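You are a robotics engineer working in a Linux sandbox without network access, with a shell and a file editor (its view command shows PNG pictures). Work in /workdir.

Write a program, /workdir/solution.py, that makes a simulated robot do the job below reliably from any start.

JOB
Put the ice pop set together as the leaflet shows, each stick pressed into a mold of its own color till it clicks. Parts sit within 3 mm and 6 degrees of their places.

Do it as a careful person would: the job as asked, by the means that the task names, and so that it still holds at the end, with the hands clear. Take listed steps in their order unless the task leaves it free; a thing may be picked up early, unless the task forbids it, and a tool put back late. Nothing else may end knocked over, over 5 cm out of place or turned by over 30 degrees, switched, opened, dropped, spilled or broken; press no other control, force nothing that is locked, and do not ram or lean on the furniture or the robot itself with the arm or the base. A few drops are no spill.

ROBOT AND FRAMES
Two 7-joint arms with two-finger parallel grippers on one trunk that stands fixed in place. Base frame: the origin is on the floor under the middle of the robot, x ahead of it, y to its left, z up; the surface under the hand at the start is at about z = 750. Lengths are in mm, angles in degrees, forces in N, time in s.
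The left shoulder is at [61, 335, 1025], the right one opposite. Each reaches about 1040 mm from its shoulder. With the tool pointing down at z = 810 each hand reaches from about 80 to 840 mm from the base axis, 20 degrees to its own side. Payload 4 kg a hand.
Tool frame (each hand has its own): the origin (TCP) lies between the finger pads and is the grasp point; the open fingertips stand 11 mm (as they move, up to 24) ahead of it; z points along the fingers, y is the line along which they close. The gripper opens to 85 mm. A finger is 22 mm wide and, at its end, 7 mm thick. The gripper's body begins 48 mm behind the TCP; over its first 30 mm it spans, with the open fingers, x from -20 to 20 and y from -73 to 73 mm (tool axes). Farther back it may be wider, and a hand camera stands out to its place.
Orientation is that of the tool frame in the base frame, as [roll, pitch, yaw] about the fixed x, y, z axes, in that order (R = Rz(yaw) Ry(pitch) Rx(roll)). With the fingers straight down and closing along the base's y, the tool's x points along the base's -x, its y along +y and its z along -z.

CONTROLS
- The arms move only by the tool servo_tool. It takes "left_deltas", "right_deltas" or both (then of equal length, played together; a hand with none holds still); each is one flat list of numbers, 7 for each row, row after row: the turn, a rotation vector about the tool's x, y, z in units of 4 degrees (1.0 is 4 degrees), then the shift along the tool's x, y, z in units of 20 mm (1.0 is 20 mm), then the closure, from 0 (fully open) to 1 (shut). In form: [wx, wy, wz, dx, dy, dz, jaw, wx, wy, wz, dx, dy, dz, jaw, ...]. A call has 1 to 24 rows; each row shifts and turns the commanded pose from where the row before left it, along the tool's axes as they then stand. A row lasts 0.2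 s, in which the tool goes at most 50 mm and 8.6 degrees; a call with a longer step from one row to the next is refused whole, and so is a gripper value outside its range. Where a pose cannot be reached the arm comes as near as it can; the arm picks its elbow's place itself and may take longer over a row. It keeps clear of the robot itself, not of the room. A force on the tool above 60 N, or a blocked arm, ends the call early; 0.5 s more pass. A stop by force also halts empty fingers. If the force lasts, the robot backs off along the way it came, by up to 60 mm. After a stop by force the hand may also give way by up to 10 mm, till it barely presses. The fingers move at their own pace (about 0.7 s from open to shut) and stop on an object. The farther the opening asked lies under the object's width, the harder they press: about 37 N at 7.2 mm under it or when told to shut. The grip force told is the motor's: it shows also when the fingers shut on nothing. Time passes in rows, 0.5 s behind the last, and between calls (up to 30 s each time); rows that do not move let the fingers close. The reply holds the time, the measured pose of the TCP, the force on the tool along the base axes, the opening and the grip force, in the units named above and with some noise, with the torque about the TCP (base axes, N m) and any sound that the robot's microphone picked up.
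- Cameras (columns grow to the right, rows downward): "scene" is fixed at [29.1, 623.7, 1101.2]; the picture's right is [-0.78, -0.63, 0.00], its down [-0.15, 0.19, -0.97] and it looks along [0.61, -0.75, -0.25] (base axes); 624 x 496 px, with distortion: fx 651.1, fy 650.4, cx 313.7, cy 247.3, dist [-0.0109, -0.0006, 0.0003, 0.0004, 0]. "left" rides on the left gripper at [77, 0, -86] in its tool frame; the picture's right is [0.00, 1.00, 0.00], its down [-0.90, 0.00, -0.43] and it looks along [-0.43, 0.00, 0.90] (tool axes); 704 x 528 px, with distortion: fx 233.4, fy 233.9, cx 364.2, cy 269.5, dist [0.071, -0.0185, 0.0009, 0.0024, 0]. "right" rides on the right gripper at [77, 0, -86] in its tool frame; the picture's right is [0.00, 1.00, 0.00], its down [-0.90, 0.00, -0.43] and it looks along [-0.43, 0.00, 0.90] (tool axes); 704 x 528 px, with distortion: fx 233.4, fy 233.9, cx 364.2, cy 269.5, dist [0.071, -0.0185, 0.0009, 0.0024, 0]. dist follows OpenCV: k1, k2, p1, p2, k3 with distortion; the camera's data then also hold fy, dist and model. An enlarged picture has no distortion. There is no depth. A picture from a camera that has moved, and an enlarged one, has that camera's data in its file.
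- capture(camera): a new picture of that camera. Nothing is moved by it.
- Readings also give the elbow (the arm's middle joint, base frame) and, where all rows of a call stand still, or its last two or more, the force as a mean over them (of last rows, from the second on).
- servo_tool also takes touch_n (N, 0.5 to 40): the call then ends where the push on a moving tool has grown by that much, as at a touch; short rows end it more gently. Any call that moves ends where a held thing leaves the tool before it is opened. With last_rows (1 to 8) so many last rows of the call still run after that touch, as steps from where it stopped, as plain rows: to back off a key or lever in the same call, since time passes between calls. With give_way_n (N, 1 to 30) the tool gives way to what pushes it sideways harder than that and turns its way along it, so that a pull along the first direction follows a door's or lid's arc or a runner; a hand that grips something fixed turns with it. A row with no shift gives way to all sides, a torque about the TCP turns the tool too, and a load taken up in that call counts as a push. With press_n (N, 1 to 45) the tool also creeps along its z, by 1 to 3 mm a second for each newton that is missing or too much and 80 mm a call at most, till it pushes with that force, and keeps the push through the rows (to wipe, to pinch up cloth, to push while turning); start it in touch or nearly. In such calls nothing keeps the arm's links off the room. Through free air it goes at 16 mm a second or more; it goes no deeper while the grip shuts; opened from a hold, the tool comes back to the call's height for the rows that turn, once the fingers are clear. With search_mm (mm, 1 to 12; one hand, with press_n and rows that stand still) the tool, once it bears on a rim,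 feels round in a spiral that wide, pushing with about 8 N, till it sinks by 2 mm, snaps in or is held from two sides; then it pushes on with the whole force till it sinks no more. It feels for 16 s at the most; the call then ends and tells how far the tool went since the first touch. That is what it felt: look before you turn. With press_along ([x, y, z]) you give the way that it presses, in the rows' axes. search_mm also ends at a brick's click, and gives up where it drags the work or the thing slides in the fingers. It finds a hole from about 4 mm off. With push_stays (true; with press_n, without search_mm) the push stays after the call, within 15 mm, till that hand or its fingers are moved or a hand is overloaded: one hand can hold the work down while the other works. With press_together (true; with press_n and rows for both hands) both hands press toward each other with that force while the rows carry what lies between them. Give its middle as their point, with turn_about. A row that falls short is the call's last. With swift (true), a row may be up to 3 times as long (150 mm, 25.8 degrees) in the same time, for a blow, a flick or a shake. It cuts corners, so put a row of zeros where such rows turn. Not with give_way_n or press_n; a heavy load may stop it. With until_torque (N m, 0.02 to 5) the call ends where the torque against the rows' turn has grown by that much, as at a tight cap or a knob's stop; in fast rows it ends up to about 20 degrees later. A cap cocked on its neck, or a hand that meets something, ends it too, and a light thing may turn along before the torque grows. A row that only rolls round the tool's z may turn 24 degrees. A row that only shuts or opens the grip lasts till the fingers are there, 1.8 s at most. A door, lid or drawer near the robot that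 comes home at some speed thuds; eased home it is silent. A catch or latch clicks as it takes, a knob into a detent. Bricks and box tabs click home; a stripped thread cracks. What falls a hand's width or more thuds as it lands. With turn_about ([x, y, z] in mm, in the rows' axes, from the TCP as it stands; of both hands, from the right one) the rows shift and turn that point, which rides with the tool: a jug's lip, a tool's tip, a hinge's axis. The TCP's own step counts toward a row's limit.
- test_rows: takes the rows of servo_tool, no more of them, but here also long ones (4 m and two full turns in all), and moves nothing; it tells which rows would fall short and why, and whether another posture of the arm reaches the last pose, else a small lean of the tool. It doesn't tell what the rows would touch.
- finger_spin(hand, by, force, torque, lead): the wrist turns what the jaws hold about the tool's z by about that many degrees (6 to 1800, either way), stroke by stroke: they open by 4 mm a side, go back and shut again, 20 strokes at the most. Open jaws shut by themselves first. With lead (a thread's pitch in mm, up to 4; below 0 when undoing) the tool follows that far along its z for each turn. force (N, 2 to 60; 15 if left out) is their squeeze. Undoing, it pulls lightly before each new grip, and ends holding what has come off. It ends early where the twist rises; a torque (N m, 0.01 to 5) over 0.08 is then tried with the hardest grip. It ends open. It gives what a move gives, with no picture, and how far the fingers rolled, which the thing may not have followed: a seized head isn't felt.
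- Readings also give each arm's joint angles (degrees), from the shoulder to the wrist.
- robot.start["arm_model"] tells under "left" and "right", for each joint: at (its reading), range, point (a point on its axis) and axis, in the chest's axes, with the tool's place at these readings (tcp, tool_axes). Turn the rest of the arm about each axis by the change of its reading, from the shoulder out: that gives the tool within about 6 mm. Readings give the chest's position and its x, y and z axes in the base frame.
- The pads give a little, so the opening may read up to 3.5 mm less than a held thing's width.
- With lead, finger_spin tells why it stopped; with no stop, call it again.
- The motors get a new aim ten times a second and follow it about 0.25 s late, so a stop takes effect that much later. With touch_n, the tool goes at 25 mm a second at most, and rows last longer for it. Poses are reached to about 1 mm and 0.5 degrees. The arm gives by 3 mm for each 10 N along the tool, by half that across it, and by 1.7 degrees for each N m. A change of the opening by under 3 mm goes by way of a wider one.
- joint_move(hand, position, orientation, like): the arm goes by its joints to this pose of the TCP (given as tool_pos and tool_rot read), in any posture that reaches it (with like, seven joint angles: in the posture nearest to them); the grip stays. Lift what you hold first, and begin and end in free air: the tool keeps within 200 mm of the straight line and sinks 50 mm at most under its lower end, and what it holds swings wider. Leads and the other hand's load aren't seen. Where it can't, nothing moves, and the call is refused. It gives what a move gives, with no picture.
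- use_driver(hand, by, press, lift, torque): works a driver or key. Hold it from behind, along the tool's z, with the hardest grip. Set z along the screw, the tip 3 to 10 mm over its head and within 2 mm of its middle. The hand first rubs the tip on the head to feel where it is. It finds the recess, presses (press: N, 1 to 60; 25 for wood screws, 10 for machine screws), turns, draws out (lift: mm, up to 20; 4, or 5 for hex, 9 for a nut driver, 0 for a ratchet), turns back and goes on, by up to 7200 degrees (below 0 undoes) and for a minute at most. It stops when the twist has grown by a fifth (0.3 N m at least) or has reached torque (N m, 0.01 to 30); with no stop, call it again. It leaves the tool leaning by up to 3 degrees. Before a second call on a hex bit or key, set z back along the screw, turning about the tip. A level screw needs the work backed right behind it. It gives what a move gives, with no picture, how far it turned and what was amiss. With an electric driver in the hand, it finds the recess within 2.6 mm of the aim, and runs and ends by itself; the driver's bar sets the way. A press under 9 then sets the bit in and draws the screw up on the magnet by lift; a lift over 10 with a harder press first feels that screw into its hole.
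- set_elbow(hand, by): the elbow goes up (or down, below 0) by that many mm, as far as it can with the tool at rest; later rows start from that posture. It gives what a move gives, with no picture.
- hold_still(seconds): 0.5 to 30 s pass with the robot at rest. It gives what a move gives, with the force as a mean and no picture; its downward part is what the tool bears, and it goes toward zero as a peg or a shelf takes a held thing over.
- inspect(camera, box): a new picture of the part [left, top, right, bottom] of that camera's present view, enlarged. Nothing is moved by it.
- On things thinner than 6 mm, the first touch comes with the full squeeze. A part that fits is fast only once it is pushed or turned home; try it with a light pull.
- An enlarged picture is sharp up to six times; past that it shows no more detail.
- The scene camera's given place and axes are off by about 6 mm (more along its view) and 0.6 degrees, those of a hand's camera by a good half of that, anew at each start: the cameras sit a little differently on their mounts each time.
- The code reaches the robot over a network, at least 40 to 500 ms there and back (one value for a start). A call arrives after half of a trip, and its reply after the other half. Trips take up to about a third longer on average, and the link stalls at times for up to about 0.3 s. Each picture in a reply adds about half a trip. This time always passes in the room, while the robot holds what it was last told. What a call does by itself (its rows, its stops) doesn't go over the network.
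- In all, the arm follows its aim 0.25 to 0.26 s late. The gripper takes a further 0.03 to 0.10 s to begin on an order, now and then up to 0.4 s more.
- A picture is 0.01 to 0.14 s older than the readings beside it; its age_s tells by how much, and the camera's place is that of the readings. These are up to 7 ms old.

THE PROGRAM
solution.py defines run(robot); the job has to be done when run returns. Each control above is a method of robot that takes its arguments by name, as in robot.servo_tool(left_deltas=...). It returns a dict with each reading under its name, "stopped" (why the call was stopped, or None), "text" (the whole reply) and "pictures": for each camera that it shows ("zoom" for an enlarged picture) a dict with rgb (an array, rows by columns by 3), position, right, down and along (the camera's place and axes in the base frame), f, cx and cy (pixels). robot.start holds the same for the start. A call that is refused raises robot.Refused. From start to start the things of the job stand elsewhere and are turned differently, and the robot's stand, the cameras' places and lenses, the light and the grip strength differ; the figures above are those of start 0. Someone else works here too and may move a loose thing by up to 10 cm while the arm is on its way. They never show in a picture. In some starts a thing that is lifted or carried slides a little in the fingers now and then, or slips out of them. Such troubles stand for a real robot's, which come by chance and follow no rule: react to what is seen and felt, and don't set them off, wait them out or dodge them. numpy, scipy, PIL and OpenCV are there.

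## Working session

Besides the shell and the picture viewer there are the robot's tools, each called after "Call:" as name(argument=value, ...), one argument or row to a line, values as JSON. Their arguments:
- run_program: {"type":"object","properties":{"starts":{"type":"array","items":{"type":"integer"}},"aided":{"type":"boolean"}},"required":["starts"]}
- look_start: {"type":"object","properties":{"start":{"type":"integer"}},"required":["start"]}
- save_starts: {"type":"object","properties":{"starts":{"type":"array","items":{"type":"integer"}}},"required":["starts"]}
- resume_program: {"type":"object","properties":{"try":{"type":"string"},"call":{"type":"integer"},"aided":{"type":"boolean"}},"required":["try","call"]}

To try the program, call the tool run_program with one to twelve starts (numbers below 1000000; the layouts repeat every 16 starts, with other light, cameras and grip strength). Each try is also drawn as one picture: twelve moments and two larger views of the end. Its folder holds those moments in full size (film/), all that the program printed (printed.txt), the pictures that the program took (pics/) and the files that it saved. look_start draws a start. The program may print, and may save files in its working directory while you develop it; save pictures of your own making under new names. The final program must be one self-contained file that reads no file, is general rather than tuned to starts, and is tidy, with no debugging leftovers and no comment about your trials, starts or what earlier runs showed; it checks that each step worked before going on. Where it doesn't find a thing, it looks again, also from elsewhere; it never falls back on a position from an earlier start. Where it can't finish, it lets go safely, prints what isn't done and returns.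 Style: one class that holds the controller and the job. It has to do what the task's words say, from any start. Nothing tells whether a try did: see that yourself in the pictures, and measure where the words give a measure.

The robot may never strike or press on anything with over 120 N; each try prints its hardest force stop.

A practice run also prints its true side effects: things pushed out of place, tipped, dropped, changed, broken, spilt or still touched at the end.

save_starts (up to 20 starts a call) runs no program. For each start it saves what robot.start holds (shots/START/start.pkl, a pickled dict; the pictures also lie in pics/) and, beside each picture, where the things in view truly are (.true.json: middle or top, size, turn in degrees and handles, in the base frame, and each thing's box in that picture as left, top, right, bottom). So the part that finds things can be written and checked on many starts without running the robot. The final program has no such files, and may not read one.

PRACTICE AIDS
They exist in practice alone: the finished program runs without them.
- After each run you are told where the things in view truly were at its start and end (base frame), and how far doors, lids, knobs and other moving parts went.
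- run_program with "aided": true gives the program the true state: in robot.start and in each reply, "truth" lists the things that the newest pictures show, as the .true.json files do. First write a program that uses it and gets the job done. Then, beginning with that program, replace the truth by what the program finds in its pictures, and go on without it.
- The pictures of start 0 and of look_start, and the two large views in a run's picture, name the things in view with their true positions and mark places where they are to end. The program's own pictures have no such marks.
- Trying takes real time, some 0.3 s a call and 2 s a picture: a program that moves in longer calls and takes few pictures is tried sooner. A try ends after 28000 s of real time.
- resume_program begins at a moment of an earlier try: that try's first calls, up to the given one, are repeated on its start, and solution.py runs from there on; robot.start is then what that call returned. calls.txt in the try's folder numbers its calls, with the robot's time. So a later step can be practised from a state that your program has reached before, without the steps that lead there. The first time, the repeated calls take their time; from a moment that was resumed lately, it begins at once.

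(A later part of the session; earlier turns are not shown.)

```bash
                if (thing.kind in STEPS[2:] and (abs(difference(self.board, thing.pose)[3:5]) < (220, 130)).all()
                        and not any(pick.cost < 12 for pick in self.picks(thing, self.parts[:1] + rack))):
                    plan = self.plan_staging(self.picks(thing, self.others(thing)))
                    if plan:
                        return plan
        wanted = [(thing, [place for place in due if (place.kind, place.colour) == (thing.kind, thing.colour)])
                  for thing in loose]
        wanted = [(thing, self.picks(thing, self.others(thing)), places) for thing, places in wanted if places]
        plan = cheapest(self.plan_fitting(picks, place) for _, picks, places in wanted for place in places)
        if plan and plan.cost < 12:
            return plan
        wanted.sort(key=lambda entry: entry[1][0].cost if entry[1] else np.inf)
        for thing, picks, places in wanted:
            detour = self.plan_staging(picks, places[0])
            if detour and detour.cost < 20:
                return detour if not plan or detour.cost < plan.cost + 3 else plan
        for thing in loose:
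            if any(0 < norm(thing.pose[:3, 3] - other.pose[:3, 3]) < 120 for other, _, _ in wanted):
                detour = self.plan_staging(self.picks(thing, self.others(thing)))
                if detour and detour.cost < 20 and not self.staged(thing):
                    return detour
        return plan or cheapest(self.plan_staging(picks, places[0]) for _, picks, places in wanted)

    def staged(self, thing):
        return difference(self.board, thing.pose)[4] < -160

    # ---- handling

    def fetch(self, plan):
        """Takes hold of a part, after a last look at it, and lifts it."""
        hand, thing = plan.hand, plan.thing
        self.take_turn(hand)
        self.grip(hand, plan.opening)
        self.travel(hand, self.aloft(hand, thing.pose @ plan.grasp), then=thing.pose @ plan.grasp)
        before = thing.pose
        fit = self.fit(thing, [self.look(hand, before[:3, 3], 130 if thing.kind == 'plate' else 85)], LEVEL)
        LOG('before grasp', round(fit, 2), difference(before, thing.pose), ERR(thing))
        if fit < .55 or norm(difference(before, thing.pose)) > 7:
            raise Trouble(f'the {thing.colour} {thing.kind} is no longer where it was')
        goal = thing.pose @ plan.grasp
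        room = headroom(self.room(self.parts), apply(goal, self.outer_points(hand)))[8]
        self.hop(hand, raised(goal, max(10 - room, 15)))
        short = self.slide(hand, goal, 5, touch_n=6)
        LOG('down', round(short, 1), difference(goal, self.tool(hand)))
        if short > 3:
            raise Trouble(f'the {hand} hand met something on its way down')
        plan.grasp = plan.grasp @ pose(np.array((1, 0, 1)) * difference(goal, self.tool(hand))[3:])
        self.grip(hand, 0)
        LOG('width', self.opening(hand), plan.width)
        if not -4 < self.opening(hand) - plan.width < 3:
            self.grip(hand, plan.opening)
            raise Trouble(f'the {hand} hand missed the {thing.colour} {thing.kind}')
        self.held = plan
        self.rise(hand)

    def regard(self, plan):
        """Measures how the part now lies in the hand, and where the part that takes it is."""
        hand, thing, base = plan.hand, plan.thing, plan.place and plan.place.base.thing
        tool = self.tool(hand)
        thing.pose = tool @ inv(plan.grasp)
        if thing.kind == 'plate' or not base:
            view = self.look(hand, thing.pose[:3, 3], 140 if thing.kind == 'plate' else 70)
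        else:
            view = self.look(hand, (thing.pose[:3, 3] + self.seat(plan.place)[:3, 3]) / 2, 90)
        sights = [(view, cover(view, []))]
        fit = refine(thing, sights, GRIPPED, tool[:3, :3])
        if fit < .75 and thing.kind != 'plate':
            slides = np.array(list(product([0], range(-30, 31, 5), [0], range(-15, 16, 3), [0], range(-15, 16, 3))))
            frames = tool @ motion(slides) @ inv(plan.grasp)
            costs = misfit(thing.kind, frames, [(view, misfit_map(*sights[0], thing.colour, thing.pose[:3, 3]))])
            slid = part(thing.kind, thing.colour, frames[(costs + norm(slides, axis=1) / 80).argmin()])
            better = refine(slid, sights, GRIPPED, tool[:3, :3])
            if better > fit + .05:
                fit, thing.pose = better, slid.pose
        LOG('in hand', round(fit, 2), difference(inv(thing.pose) @ tool, plan.grasp), ERR(thing))
        if fit < .4:
            raise Trouble(f'the {thing.colour} {thing.kind} does not lie in the hand as it should')
        plan.grasp = inv(thing.pose) @ tool
        if base and thing.kind != 'plate':
            before = base.pose
            fit = self.fit(base, [view], NUDGED)
            LOG('base', round(fit, 2), difference(before, base.pose), ERR(base))
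            if fit < .35:
                base.pose = before
            plan.target = base.pose @ inv(before) @ plan.target

    def press_home(self, plan):
        """Lowers the held part into its place; tells whether it got there, and a stick with a click."""
        hand, kind, goal = plan.hand, plan.thing.kind, plan.target @ plan.grasp
        drop = plan.target[2, 3] - self.seat(plan.place)[2, 3]
        if kind in ('mold', 'stick'):
            if self.slide(hand, raised(goal, 14), 5, touch_n=5) > 3:
                LOG('early touch', difference(goal, self.tool(hand)), self.reading[f'{hand}_wrist_force'])
                return False
        beyond = 8 if kind == 'stick' else 0 if drop > 1 else 3
        left = self.slide(hand, raised(goal, -beyond), 2.5, touch_n=PUSH[kind]) - beyond
        clicked = self.clicked()
        LOG('press', round(left, 1), (self.tool(hand) - goal)[:3, 3], self.reading[f'{hand}_wrist_force'], clicked)
        if not clicked and (left > 2 or kind == 'stick'):
            self.servo(hand, [np.zeros(6)] * 3, press_n=PUSH[kind] + 6, search_mm=3,
                       press_along=(-self.tool(hand)[2, :3]).tolist())
            left, clicked = self.tool(hand)[2, 3] - goal[2, 3], self.clicked()
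            LOG('search', round(left, 1), (self.tool(hand) - goal)[:3, 3], self.reading[f'{hand}_wrist_force'], clicked)
        return clicked if kind == 'stick' else left < 2.5

    def clicked(self):
        return any(sound in self.reading['text'].partition('heard:')[2] for sound in ('snap', 'click'))

    def deliver(self, plan):
        """Carries the held part to its place or its spot on the table and lets go of it there."""
        hand, thing, place = plan.hand, plan.thing, plan.place
        self.travel(hand, self.aloft(hand, plan.target @ plan.grasp), then=plan.target @ plan.grasp)
        drop = plan.target[2, 3] - self.seat(place)[2, 3] if place else 0
        entry = ENTRY[thing.kind] - drop + 5 if place else 15
        for attempt in range(4):
            self.hop(hand, raised(plan.target @ plan.grasp, entry + 12))
            self.regard(plan)
            if not place:
                self.slide(hand, raised(plan.target @ plan.grasp, -1), 4, touch_n=3)
                break
            self.hop(hand, raised(plan.target @ plan.grasp, entry))
            if self.press_home(plan):
                break
            self.slide(hand, raised(plan.target @ plan.grasp, entry + 5), 6)
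        else:
            raise Trouble(f'the {thing.colour} {thing.kind} does not go in')
        self.release(plan)
        thing.pose = raised(plan.target, -drop)
        self.rise(hand)
        if place:
            fit = self.fit(thing, [self.look(hand, thing.pose[:3, 3], 130 if thing.kind == 'plate' else 70)], NUDGED)
            LOG('placed', round(fit, 2), difference(self.seat(place), thing.pose), ERR(thing))
            self.settle(thing, place)
            if fit < .35 or not self.sits(thing, place):
                raise Trouble(f'the {thing.colour} {thing.kind} may not sit in its place')

    def release(self, plan):
        self.held = None
        self.grip(plan.hand, plan.width + 8)

    def recover(self):
        """Lays down what is still held and draws the hands up."""
        plan = self.held
        if plan and self.opening(plan.hand) > plan.width / 2:
            try:
                self.rise(plan.hand)
                plan.thing.pose = self.tool(plan.hand) @ inv(plan.grasp)
                pick = Record(**{name: value for name, value in vars(plan).items() if name not in ('target', 'place')})
                self.held = self.plan_staging([pick]) or plan
                if self.held is not plan:
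                    self.deliver(self.held)
            except Trouble as trouble:
                print(trouble)
        if self.held:
            plan, hand = self.held, self.held.hand
            if self.opening(hand) > plan.width / 2:
                self.slide(hand, raised(self.tool(hand), self.table - self.tool(hand)[2, 3]), 4, touch_n=3)
            self.parts = self.others(plan.thing)
            self.release(plan)
        for hand in SIDES:
            self.rise(hand)

    # ---- the whole job

    def build(self):
        """Fits part after part, with a new survey after any trouble and once more at the end."""
        surveyed = False
        for _ in range(80):
            try:
                if not surveyed:
                    self.recover()
                    self.survey()
                plan = self.next_plan()
                if plan is None and not surveyed or self.setbacks > 8:
                    return
                surveyed = plan is not None
                if plan:
                    LOG('PLAN', plan.thing.colour, plan.thing.kind, plan.thing.pose[:3, 3], plan.hand, plan.width, plan.opening, round(plan.cost, 1), plan.grasp[:3, 2], plan.target[:3, 3], bool(plan.place), self.reading['time'])
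                    self.fetch(plan)
                    self.deliver(plan)
                    self.setbacks *= not plan.place
            except Trouble as trouble:
                print(f'{trouble}; looking again')
                surveyed = False
                self.setbacks += 1

    def run(self):
        try:
            self.find_board()
            self.read_leaflet()
            self.build()
            self.recover()
            for hand in SIDES:
                self.park(hand)
        except Trouble as trouble:
            print(f'Stopped: {trouble}.')
        undone = [f'{place.colour} {place.kind}' for place in self.places if not place.thing]
        if undone or not self.places:
            print('Not done:', ', '.join(undone) or 'the whole set')
        else:
            print('The set is put together.')


def cheapest(plans):
    return min(filter(None, plans), key=lambda plan: plan.cost, default=None)


def run(robot):
    Assembler(robot).run()
E
python3 - <<'E'
s=open('/workdir/src/b_vision.py').read()
s=s.replace("    return part(kind, 'white', pose((*place, height), turn('z', yaw))), score","    return part(kind, 'white', pose((*place, height), turn('z', yaw)))").replace("score, cell, yaw = max(matches)","_, cell, yaw = max(matches)")
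s=s.replace("COLOURED, UNSEEN =","SEATED, NUDGED = (1, 1, 2, 2, 2, 2), (.1, .1, .7, .7, .7, .1)\nCOLOURED, UNSEEN =")
s=s.replace("""def part(kind, colour, frame):
    return Record(kind=kind, colour=colour, pose=frame, seated=False)
""","""def part(kind, colour, frame):
    return Record(kind=kind, colour=colour, pose=frame, seated=False)
""")
open('/workdir/src/b_vision.py','w').write(s)
s=open('/workdir/src/c_job.py').read()
s=s.replace("not (self.others(place.thing) != self.parts and self.sits(place.thing, place))","not (any(place.thing is thing for thing in self.parts) and self.sits(place.thing, place))")
open('/workdir/src/c_job.py','w').write(s)
s=open('/workdir/t2.py').read()
s=s.replace("p,s2=find","p=find").replace("f,s1=find","f=find").replace("[s1,s2,c]","c").replace("(.7,.55)","(.8,.7,.6)")
open('/workdir/t2.py','w').write(s)
E
cat > src/z_dev.py <<'E'


# ---- development hooks
import pickle as _pickle, time as _time
np.set_printoptions(suppress=True, linewidth=200, precision=1)
_S = Record(shots=[], truth=[], log=None, me=None, t0=_time.time())
def LOG(*a):
    if _S.log is None: _S.log = open('log.txt', 'w')
    t = _S.me.reading['time'] if _S.me else 0
    print(f'{t:.0f} #{len(_S.shots)}', *[round(float(x), 2) if isinstance(x, (float, np.floating)) else x for x in a], file=_S.log, flush=True)
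def KEEP(self, view, picture, reply):
    _S.me = self
    new = reply.get('truth') or []
    _S.truth = new + (_S.truth if len(_S.truth) < 200 else _S.truth[:200])
    with open('shots.bin', 'ab') as f:
        _pickle.dump(dict(png=cv2.imencode('.png', picture['rgb'])[1], f=view.f, cx=view.centre[0], cy=view.centre[1], hand=view.hand, tool=view.tool, opening=view.opening, truth=new,
            mount=self.mounts[view.hand], time=self.reading['time'], board=self.board, parts=[(t.kind, t.colour, t.pose.copy(), t.seated) for t in self.parts],
            joints={h: self.joints(h) for h in SIDES}), f)
    _S.shots.append(0)
def ERR(thing):
    for t in _S.truth:
        if thing.kind in t['name'] and (thing.colour in t['name'] or thing.kind == 'foot') and norm(thing.pose[:3, 3] - t['centre']) < 15:
            return f"err {thing.pose[:3, 3] - t['centre']} tilt {np.degrees(np.arccos(np.clip(thing.pose[2, 2], -1, 1))):.0f}/{t['tilt']}"
    return f'at {thing.pose[:3, 3]}'
_print = print
def print(*a, **k):
    if 'file' not in k: LOG('PRINT', *a)
    _print(*a, **k)
class _Proxy:
    def __init__(s, r): s._r = r; s.start = r.start; s.Refused = r.Refused
    def __getattr__(s, n):
        f = getattr(s._r, n)
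        def g(**k):
            try: r = f(**k)
            except s.Refused as e: LOG('REFUSED', n, e); raise
            extra = [l[:230] for l in r['text'].split('\n') if l and not l.startswith(('time', 'left_', 'right_', 'chest', 'right joints', 'left joints')) and 'changed by as much as was asked' not in l]
            if extra and n != 'inspect': LOG('  >', n, extra)
            return r
        return g
def run(robot):
    a = Assembler(_Proxy(robot)); _S.me = a
    a.run()
    import resource
    LOG('END wall', round(_time.time() - _S.t0), 'cpu', round(_time.process_time()), 'MB', resource.getrusage(resource.RUSAGE_SELF).ru_maxrss // 1024)
E
cat > build.sh <<'E'
cd /workdir; cat src/a_geometry.py src/b_vision.py src/c_job.py src/z_dev.py > solution.py; python3 -m py_compile solution.py && echo built
E
sh build.sh
cat > t4.py <<'E'
# offline: plan a whole job from recorded survey views
import dev
from t2 import *
exec(open('/workdir/src/c_job.py').read(),dev.__dict__);dev.ERR=lambda t:''
def make(start,f,parts):
    r=pickle.load(open(f'/workdir/shots/{start%16}/start.pkl','rb'))
    a=dev.Assembler(Record(start=r,Refused=KeyError));a.parts=parts;a.lay_out(f)
    a.look_from=lambda *x:None;dev.read_panel=lambda *x:['red','green','yellow','red','green','yellow'];a.read_leaflet();return a
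def play(a):
    for i in range(30):
        t=time.time();p=a.next_plan()
        if not p: break
        T=p.thing.pose@p.grasp;U=p.target@p.grasp
        print(p.thing.colour,p.thing.kind,p.thing.pose[:3,3].round(),p.hand,p.width,p.opening-p.width,'cost',round(p.cost,1),'tilt',np.degrees(np.arccos([-T[2,2],-U[2,2]])).round(),p.target[:3,3].round(),'' if p.place else 'STAGE',round(time.time()-t,1))
        a.parked={h for h in SIDES if h!=p.hand}
        p.thing.pose=a.seat(p.place) if p.place else p.target
        if p.place: a.settle(p.thing,p.place)
    print('left:',[(x.colour,x.kind) for x in a.places if not x.thing])
if __name__=='__main__':
  for run in sys.argv[1:]:
    V,sv,f,p,F=scene(run);play(make(int(run.split('start')[1]),f,[f,p]+F))
E
python3 t4.py runs/008_start0 runs/008_start7
```

```text
built
runs/008_start0 [ 538.  -119.9  774.7][-90.   0.  -0.] 0.94 time 3.0 13.0 14
red stick [ 526. -292.  780.] right 22.0 14.0 cost 0.6 tilt [1. 1.] [313. -20. 767.] STAGE 2.1
blue leg [ 694. -295.  806.] right 8 14 cost 0.0 tilt [3. 0.] [ 538. -228.  810.]  2.9
blue leg [693.  56. 803.] right 8 7 cost 1.2 tilt [16. 15.] [538. -12. 810.]  1.3
white plate [ 698. -120.  776.] right 10 14 cost 0.6 tilt [30. 30.] [ 538. -120.  852.]  1.1
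red mold [530. 294. 806.] left 30.6 14.0 cost 1.5 tilt [0. 0.] [570. -56. 817.]  12.1
green mold [704. 170. 807.] left 30.6 14.0 cost 1.2 tilt [0. 0.] [506. -56. 817.]  8.9
yellow mold [629. 146. 806.] left 30.6 14.0 cost 1.3 tilt [15. 15.] [ 506. -184.  817.]  6.1
red mold [628. 248. 806.] left 50.8 14.0 cost 3.3 tilt [1. 0.] [ 506. -120.  833.]  3.8
yellow mold [694. 100. 806.] left 50.8 14.0 cost 3.4 tilt [15. 15.] [ 570. -120.  825.]  2.5
green mold [396. 115. 763.] left 50.8 14.0 cost 5.9 tilt [14. 75.] [ 570. -184.  840.]  0.6
green stick [ 421. -326.  768.] left 22.0 14.0 cost 1.8 tilt [29. 75.] [ 570. -184.  858.]  3.3
red stick [313. -20. 767.] left 22.0 14.0 cost 1.8 tilt [29. 75.] [570. -56. 858.]  2.3
yellow stick [ 410. -464.  768.] right 22.0 7.0 cost 5.5 tilt [59. 45.] [ 570. -120.  858.]  1.3
green stick [414. -91. 766.] left 22.0 14.0 cost 3.1 tilt [10. 90.] [506. -56. 858.]  1.4
red stick [ 387. -159.  766.] left 22.0 14.0 cost 3.5 tilt [11. 90.] [ 506. -120.  858.]  1.1
yellow stick [ 636. -349.  780.] right 22.0 7.0 cost 3.2 tilt [1. 1.] [313. -20. 767.] STAGE 4.8
yellow stick [313. -20. 767.] left 22.0 14.0 cost 2.0 tilt [29. 75.] [ 506. -184.  858.]  0.7
left: []
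runs/008_start7 [537.9  30.1 774.7][-90.  -0.  -0.] 0.94 time 3.7 9.5 14
blue leg [693. 205. 804.] left 8 14 cost 0.0 tilt [0. 0.] [538. 138. 810.]  2.9
blue leg [ 693. -145.  803.] right 8 14 cost 0.5 tilt [1. 0.] [538. -78. 810.]  1.5
white plate [698.  30. 776.] right 10 14 cost 0.6 tilt [30. 30.] [538.  30. 852.]  0.8
red mold [697. 286. 806.] left 30.6 14.0 cost 1.4 tilt [0. 0.] [570.  94. 817.]  15.4
green mold [547. 438. 805.] left 30.6 14.0 cost 1.1 tilt [0. 0.] [506.  94. 817.]  11.5
yellow mold [624. 435. 805.] left 30.6 14.0 cost 1.1 tilt [0. 0.] [506. -34. 817.]  7.7
red mold [686. 347. 806.] left 30.6 14.0 cost 3.2 tilt [0. 0.] [506.  30. 840.]  4.2
yellow mold [417. 354. 794.] left 30.6 14.0 cost 3.3 tilt [0. 0.] [570.  30. 840.]  2.3
green mold [378. 168. 763.] right 50.8 14.0 cost 5.6 tilt [28. 60.] [570. -34. 833.]  0.7
yellow stick [ 684. -208.  780.] right 22.0 14.0 cost 2.2 tilt [29. 75.] [570.  30. 858.]  3.2
green stick [ 688. -330.  779.] right 22.0 14.0 cost 3.9 tilt [16. 16.] [313. 130. 767.] STAGE 4.9
green stick [313. 130. 767.] right 22.0 14.0 cost 2.8 tilt [29. 75.] [570. -34. 858.]  1.8
red stick [ 459. -256.  780.] right 12.2 14.0 cost 4.4 tilt [1. 1.] [313. -20. 767.] STAGE 4.7
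red stick [ 390. -257.  769.] right 22.0 14.0 cost 1.7 tilt [29. 75.] [570.  94. 858.]  1.4
red stick [313. -20. 767.] right 22.0 14.0 cost 2.1 tilt [29. 75.] [506.  30. 858.]  1.5
yellow stick [ 556. -407.  772.] right 22.0 14.0 cost 5.6 tilt [33. 90.] [506. -34. 858.]  0.6
green stick [ 576. -132.  779.] right 6.0 14.0 cost 8.7 tilt [14. 14.] [313. 330. 767.] STAGE 3.3
green stick [313. 330. 767.] right 22.0 14.0 cost 1.9 tilt [29. 75.] [506.  94. 858.]  0.8
left: []
```

```bash
cd /workdir && ls && wc -l src/*.py solution.py && cat src/a_geometry.py
```

```text
__pycache__
b.py
build.sh
chk.py
dev.py
fitdims.py
g0.py
gr.py
lib0.py
lib1.py
mont.py
pics
rect.py
runs
shots
sm.py
solution.py
src
start0
t1.py
t2.py
t3.py
t4.py
v
   286 src/a_geometry.py
   339 src/b_vision.py
   648 src/c_job.py
   118 src/core0.py
    44 src/z_dev.py
  1317 solution.py
  2752 total
"""Puts the ice pop set together in the leaflet's order: legs, rack plate, molds, sticks.

Poses are 4x4 matrices in millimetres. A part's own frame lies in its middle, with z up as
it stands in the finished set and x along its wider side.
"""
from functools import lru_cache
from itertools import product
from types import SimpleNamespace as Record

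import cv2
import numpy as np
from numpy.linalg import inv, norm
from scipy import ndimage
from scipy.spatial import KDTree
from scipy.spatial.transform import Rotation


# ---------------------------------------------------------------------------- geometry

def pose(position=(0, 0, 0), rotation=np.eye(3)):
    position, rotation = np.asarray(position, float), np.asarray(rotation)
    frame = np.zeros(np.broadcast_shapes(position.shape[:-1], rotation.shape[:-2]) + (4, 4))
    frame[..., :3, :3], frame[..., :3, 3], frame[..., 3, 3] = rotation, position, 1
    return frame


def turn(axes, degrees):
    return Rotation.from_euler(axes, degrees, degrees=True).as_matrix()


def motion(vector):
    """The pose made of a rotation vector in degrees and a shift."""
    return pose(vector[..., 3:], Rotation.from_rotvec(vector[..., :3], degrees=True).as_matrix())


def difference(start, end):
    """The turn and shift from one pose to another, in the axes of the first."""
    step = inv(start) @ end
    return np.r_[Rotation.from_matrix(step[:3, :3]).as_rotvec(degrees=True), step[:3, 3]]


def raised(frame, height):
    return pose(np.multiply.outer(height, (0, 0, 1))) @ frame


def apply(frame, points):
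    return points @ np.swapaxes(frame[..., :3, :3], -1, -2) + frame[..., None, :3, 3]


def unit(vectors):
    return vectors / (norm(vectors, axis=-1, keepdims=True) + 1e-12)


def solid(*sections, corner=None, at=(0, 0)):
    """A convex body as a stack of rings, from sections (z, half length, half width).

    The rings are ellipses, or rectangles if a corner radius is given.
    """
    count = 11 if corner is None or corner > 5 else 4 if corner else 1
    angle = np.concatenate([np.linspace(0, np.pi / 2, count) + k * np.pi / 2 for k in range(4)])
    circle = np.stack([np.cos(angle), np.sin(angle)], 1)
    quadrant = np.repeat([(1, 1), (-1, 1), (-1, -1), (1, -1)], count, axis=0)
    rings = []
    for z, *half in sections:
        radius = np.array(half if corner is None else [min(corner, *half)] * 2)
        flat = at + quadrant * (half - radius) + radius * circle
        rings.append(np.c_[flat, np.full(len(flat), z)])
    return np.array(rings)


def prism(half, z, corner=0, at=(0, 0)):
    return solid((z[0], *half), (z[1], *half), corner=corner, at=at)


def box(x, y, z):
    return prism((np.ptp(x) / 2, np.ptp(y) / 2), z, at=(np.mean(x), np.mean(y)))


def along_loop(loop, step):
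    """Evenly spaced points round a closed line, with the number of the edge each lies on."""
    sides = np.roll(loop, -1, 0) - loop
    ends = np.r_[0, np.cumsum(norm(sides, axis=1))]
    way = np.arange(step / 2, ends[-1], step)
    edge = np.searchsorted(ends, way) - 1
    return loop[edge] + unit(sides[edge]) * (way - ends[edge])[:, None], edge


def thinned(points, step):
    return points[np.unique(np.round(points / step), axis=0, return_index=True)[1]]


def skin(solids, step):
    """Points all over some solids, about a step apart."""
    points = []
    for body in solids:
        rings = [0 * body[0] + body[0].mean(0), *body, 0 * body[0] + body[-1].mean(0)]
        points += list(body)
        for low, high in zip(rings, rings[1:]):
            for loop in np.linspace(low, high, int(norm(high - low, axis=1).max() / step) + 2):
                points.append(along_loop(loop, step)[0])
    return thinned(np.vstack(points), .7 * step)


# -------------------------------------------------------------------- the set's shapes

HOLES = list(product((-64, 0, 64), (32, -32)))
SOCKETS = [(-108, 0), (108, 0)]
SOLIDS = {
    'foot': [prism((125, 62.5), (-13, -7.7), 20)]
    + [prism((10.5, 31.5), (-7, 13), at=at) for at in SOCKETS],
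    'plate': [prism((122.5, 57.5), (-14, -8), 18), prism((28, 5), (-8, 14))],
    'leg': [prism((25, 4), (-42, 28)), solid((28, 12, 4), (40, 12, 4), (42, 10, 2), corner=0)],
    'mold': [solid((-43, 15.4, 8.5), (-41, 17.4, 10.5), (27, 21, 12.6)),
             prism((25.4, 15.4), (27, 43), None)],
    'stick': [prism((6.1, 1.4), (-48, -4)), prism((15.5, 9.3), (-4, 2), None),
              solid((2, 27, 16), (7, 27, 16), (8, 26, 15)),
              solid((8, 11, 5.5), (46, 11, 5.5), (48, 9, 3.5), corner=4)],
}
# The white parts are told by the rims of their upper faces; rims of openings run backwards.
RIMS = {
    'foot': [SOLIDS['foot'][0][1]]
    + [solid((12.2, 4.3, 25.4), corner=0, at=at)[0, ::-1] for at in SOCKETS],
    'plate': [SOLIDS['plate'][0][1]]
    + [solid((-8.8, 21.8, 13.1), at=at)[0, ::-1] for at in HOLES]
    + [solid((-8.8, 4.5, 12.5), corner=0, at=at)[0, ::-1] for at in SOCKETS],
}
# The board and what is fixed to it, seen from where the foot lies: x to the right, y away.
BOARD = box((-415, 415), (-95, 245), (-25, -13))
FIXTURES = [prism((101.5, 63), (-13, 9), 12, (-271, 0))]
FIXTURES += [prism((18, 12.5), (-13, 33), 4, at) for at in product((200, 270, 340), (-35, 35))]
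FIXTURES += [prism((11, 31), (-13, 1), at=(x, 155)) for x in (-175, 175)]
LEAFLET = pose((0, 248, -25), turn('x', 65))
PAGE = apply(LEAFLET, box((-205, 205), (0, 295), (-3, 3)))
HUES = {'red': (0, .7), 'yellow': (45, .72), 'green': (110, .52), 'blue': (210, .58)}


@lru_cache(None)
def surface(kind, step):
    return skin(SOLIDS[kind], step)


# ------------------------------------------------------------------------ hand and arm

SIDES = {'left': 1, 'right': -1}
MOUNT = pose((77, 0, -86), turn('zy', (90, -25.5)))
FINGER = [box((-11, 11), (0, 7), (-37.5, 0)), box((-8, 8), (7, 13.5), (-36, -6.5)),
          box((-17, 17), (0, 20), (-44, -36)), box((-20, 20), (-32, 32), (-52, -44))]
PALM = solid((-101, 30, 40), (-87, 30, 66), (-55, 24, 66), (-30, 20, 52), corner=0)
WRIST = [prism((38, 38), (-145, -101), None), prism((46, 46), (-330, -145), None),
         box((-56, -30), (-18, 18), (-120, -82)), box((30, 101), (-16, 16), (-117, -81)),
         box((35, 75), (-46, 46), (-175, -143))]
FINGER_POINTS, HAND_POINTS = skin(FINGER, 4.5), skin([PALM] + WRIST, 16)
SWIVELS = np.arange(-80, 81, 10)


def fingertip(opening):
    """How far the fingertips stand ahead of the TCP."""
    return np.sqrt(57.5 ** 2 - (opening / 2 - 5.7) ** 2) - 33


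def opened(points, opening):
    """Points of one finger, measured from the tip of its face, on both fingers of an open hand."""
    shift = np.stack([0 * opening, opening / 2, fingertip(opening)], -1)[..., None, :]
    return np.concatenate([points + shift, (points + shift) * (1, -1, 1)], -2)


def twists(axes):
    """The angle about each axis of a chain, from the axis before it to the axis after it."""
    a, b, c = axes[..., :-2, :], axes[..., 1:-1, :], axes[..., 2:, :]
    return np.degrees(np.arctan2((np.cross(a, c) * b).sum(-1),
                                 (a * c).sum(-1) - (a * b).sum(-1) * (c * b).sum(-1)))


def read_arm(model, chest):
    points, axes = apply(chest, np.array(model['point'])), unit(model['axis'] @ chest[:3, :3].T)
    tool = chest @ pose(model['tcp'], np.transpose(model['tool_axes']))
    links = (np.diff([*points[1::2], tool[:3, 3]], axis=0) * axes[2::2]).sum(1)
    return Record(points=points, axes=axes, tool=tool, links=links, at=np.array(model['at']),
                  limits=np.transpose(model['range']), shoulder=np.r_[points[0, :2], points[1, 2]],
                  bend=np.sign(np.cross(axes[2], axes[4]) @ axes[3]),
                  zero=model['at'] - twists(np.vstack([(1, 0, 0), axes, tool[:3, 1]])))


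def forward(arm, angles):
    """The tool's poses and the joints' places for rows of joint angles."""
    frame, joints = np.tile(np.eye(4), (len(angles), 1, 1)), []
    for point, axis, angle in zip(arm.points, arm.axes, (angles - arm.at).T):
        joints.append(apply(frame, point[None])[:, 0])
        spin = Rotation.from_rotvec(np.outer(angle, axis), degrees=True).as_matrix()
        frame = frame @ pose(point, spin) @ pose(-point)
    return frame @ arm.tool, np.stack(joints, 1)


def postures(arm, tools):
    """The joint angles that reach each tool pose, and how strained each such posture is."""
    upper, fore, hand = abs(arm.links)
    pointing = tools[:, None, :3, 2]
    wrist = tools[:, None, :3, 3] - hand * pointing
    span, out = norm(wrist - arm.shoulder, axis=-1, keepdims=True), unit(wrist - arm.shoulder)
    across = unit(np.cross((0, 0, 1), out))
    lean = np.arccos(np.clip((upper ** 2 + span ** 2 - fore ** 2) / (2 * upper * span), -1, 1))
    swivel = np.radians(SWIVELS)[:, None]
    elbow = arm.shoulder + upper * (np.cos(lean) * out + np.sin(lean) * (
        np.cos(swivel) * np.cross(out, across) + np.sin(swivel) * across))
    third, fifth, seventh = (np.sign(link) * unit(way) for link, way in zip(
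        arm.links, (elbow - arm.shoulder, wrist - elbow, pointing)))
    angles = np.concatenate([twists(np.stack(np.broadcast_arrays(
        (1., 0, 0), arm.axes[0], second * unit(np.cross(arm.axes[0], third)), third,
        arm.bend * unit(np.cross(third, fifth)), fifth, sixth * unit(np.cross(fifth, seventh)),
        seventh, tools[:, None, :3, 1]), -2)) for second, sixth in product((1, -1), (1, -1))], 1)
    angles = (angles + arm.zero + 180) % 360 - 180
    margin = np.minimum(angles - arm.limits[0], arm.limits[1] - angles)
    strain = ((np.maximum(28 - margin, 0) / 12) ** 2).sum(-1) + np.tile(SWIVELS / 50, 4) ** 2
    strain += (np.maximum(25 - abs(angles[..., 5]), 0) / 15) ** 2
    strain += ((angles[..., :5:2] / 130) ** 2).sum(-1)
    possible = (margin.min(-1) > 7) & (span[..., 0] < upper + fore - 8) & (wrist[..., 0] > 170)
    return angles, np.where(possible, strain, np.inf)


# ------------------------------------------------------------------ free room and grasps

# Where fingers can bear on each part: the part's axis along which they close, the middle and
# the half sizes of the strip they touch, the width, a price, and whether it serves for fitting.
GRIPS = {
    'leg': [('y', (0, 0, 26), (11, 14), 8, 0, True), ('x', (0, 0, 12), (4, 15), 50, 1, True)],
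    'plate': [('y', (0, 0, 4), (14, 9), 10, 0, True), ('x', (0, 0, 4), (5, 9), 56, 1, True)],
    'mold': [('y', (0, 0, 35), (1.5, 8), 30.6, 0, True), ('x', (0, 0, 35), (1, 8), 50.8, .7, True),
             ('x', (0, 0, 0), (1, 12), 39.4, 3, False)],
    'stick': [('x', (0, 0, 28), (1.5, 17), 22, 0, True), ('y', (0, 0, 28), (7, 17), 11, 0, True),
              ('x', (0, 0, -26), (1.4, 18), 12.2, 2, False),
              ('z', (0, 13, 5), (2, 9), 6, 2, False), ('z', (0, -13, 5), (2, 9), 6, 2, False)],
}
CLOSING = {'x': turn('z', 90), 'y': np.eye(3), 'z': np.roll(np.eye(3), 1, 0)}
CROWDING = {7: .3, 4: .7, 2: 2, 1: np.inf}


@lru_cache(None)
def grasps(kind):
    """All ways to hold a part: the tool's pose in the part's frame, width, cost and use."""
    rows = []
    for axis, middle, half, width, price, fitting in GRIPS[kind]:
        contact, tip = pose(middle, CLOSING[axis]), fingertip(width)
        strip = np.array(list(product((-1, 0, 1), [0], np.linspace(-1, 1, 15)))) * (half[0], 0, half[1])
        body = apply(inv(contact), surface(kind, 3))
        body = body[(abs(body) < 70).all(1)]
        for angle, along, past in product(range(-180, 180, 15), (-.4, 0, .4), (-2, 1, 4, 8, 13)):
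            tool = pose((0, 0, along * half[1]), turn('y', angle + 180)) @ pose((0, 0, past - tip))
            x, y, z = abs(apply(inv(tool), body) * (1, 1, 0)).T
            z = tip - apply(inv(tool), body)[:, 2]
            pinched = (x < 12.5) & (z > -1.5) & (y > width / 2 + 1) & (y < width / 2 + 14)
            pad = apply(inv(tool), strip)[:, ::2] - (0, tip)
            pad = pad[(abs(pad[:, 0]) < 10) & (pad[:, 1] < -1) & (pad[:, 1] > -35)]
            if pinched.any() or ((x < 22) & (z > 35)).any() or len(pad) < 6:
                continue
            cost = (price + max(22 - norm(np.ptp(pad, axis=0)), 0) / 8
                    + max(9 + pad[:, 1].min(), 0) / 4 + abs(pad[:, 0].mean()) / 10)
            for grasp in contact @ tool @ pose(rotation=turn('z', (0, 180))):
                x, _, z = apply(inv(grasp), SOLIDS[kind][0][0]).mean(0) - MOUNT[:3, 3]
                rows.append((grasp, width, cost + 2 * (kind != 'plate' and -x > .56 * z), fitting))
    return [np.array(column) for column in zip(*rows)]


def terrain(points, middle, reach, cell, margins, floor):
    """Maps of the greatest height round a middle, widened by each of the margins."""
    corner, size = middle[:2] - np.array(reach), 2 * reach // cell + 1
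    index = np.rint((points[:, :2] - corner) / cell).astype(int)
    inside = ((index >= 0) & (index < size)).all(1)
    heights = np.full((size, size), floor, 'f4')
    np.maximum.at(heights, tuple(index[inside].T), points[inside, 2].astype('f4'))
    return Record(corner=corner, cell=cell, maps={margin: cv2.dilate(heights, cv2.getStructuringElement(
        cv2.MORPH_ELLIPSE, (2 * margin // cell + 1,) * 2)) for margin in margins})


def headroom(land, points):
    """For each margin, how far each set of points stays above the terrain."""
    size = len(next(iter(land.maps.values())))
    index = np.clip(np.rint((points[..., :2] - land.corner) / land.cell), 0, size - 1).astype(int)
    index = index[..., 0] * size + index[..., 1]
    return {margin: (points[..., 2] - heights.take(index)).min(-1)
            for margin, heights in land.maps.items()}


def crowding(land, tools, openings):
    """A cost for how close the fingers come to the terrain, going straight down to each pose."""
    room = headroom(land, apply(tools, opened(FINGER_POINTS, openings)))
    return sum(np.where(room[margin] < 1.2, CROWDING[margin], 0) for margin in room)
```

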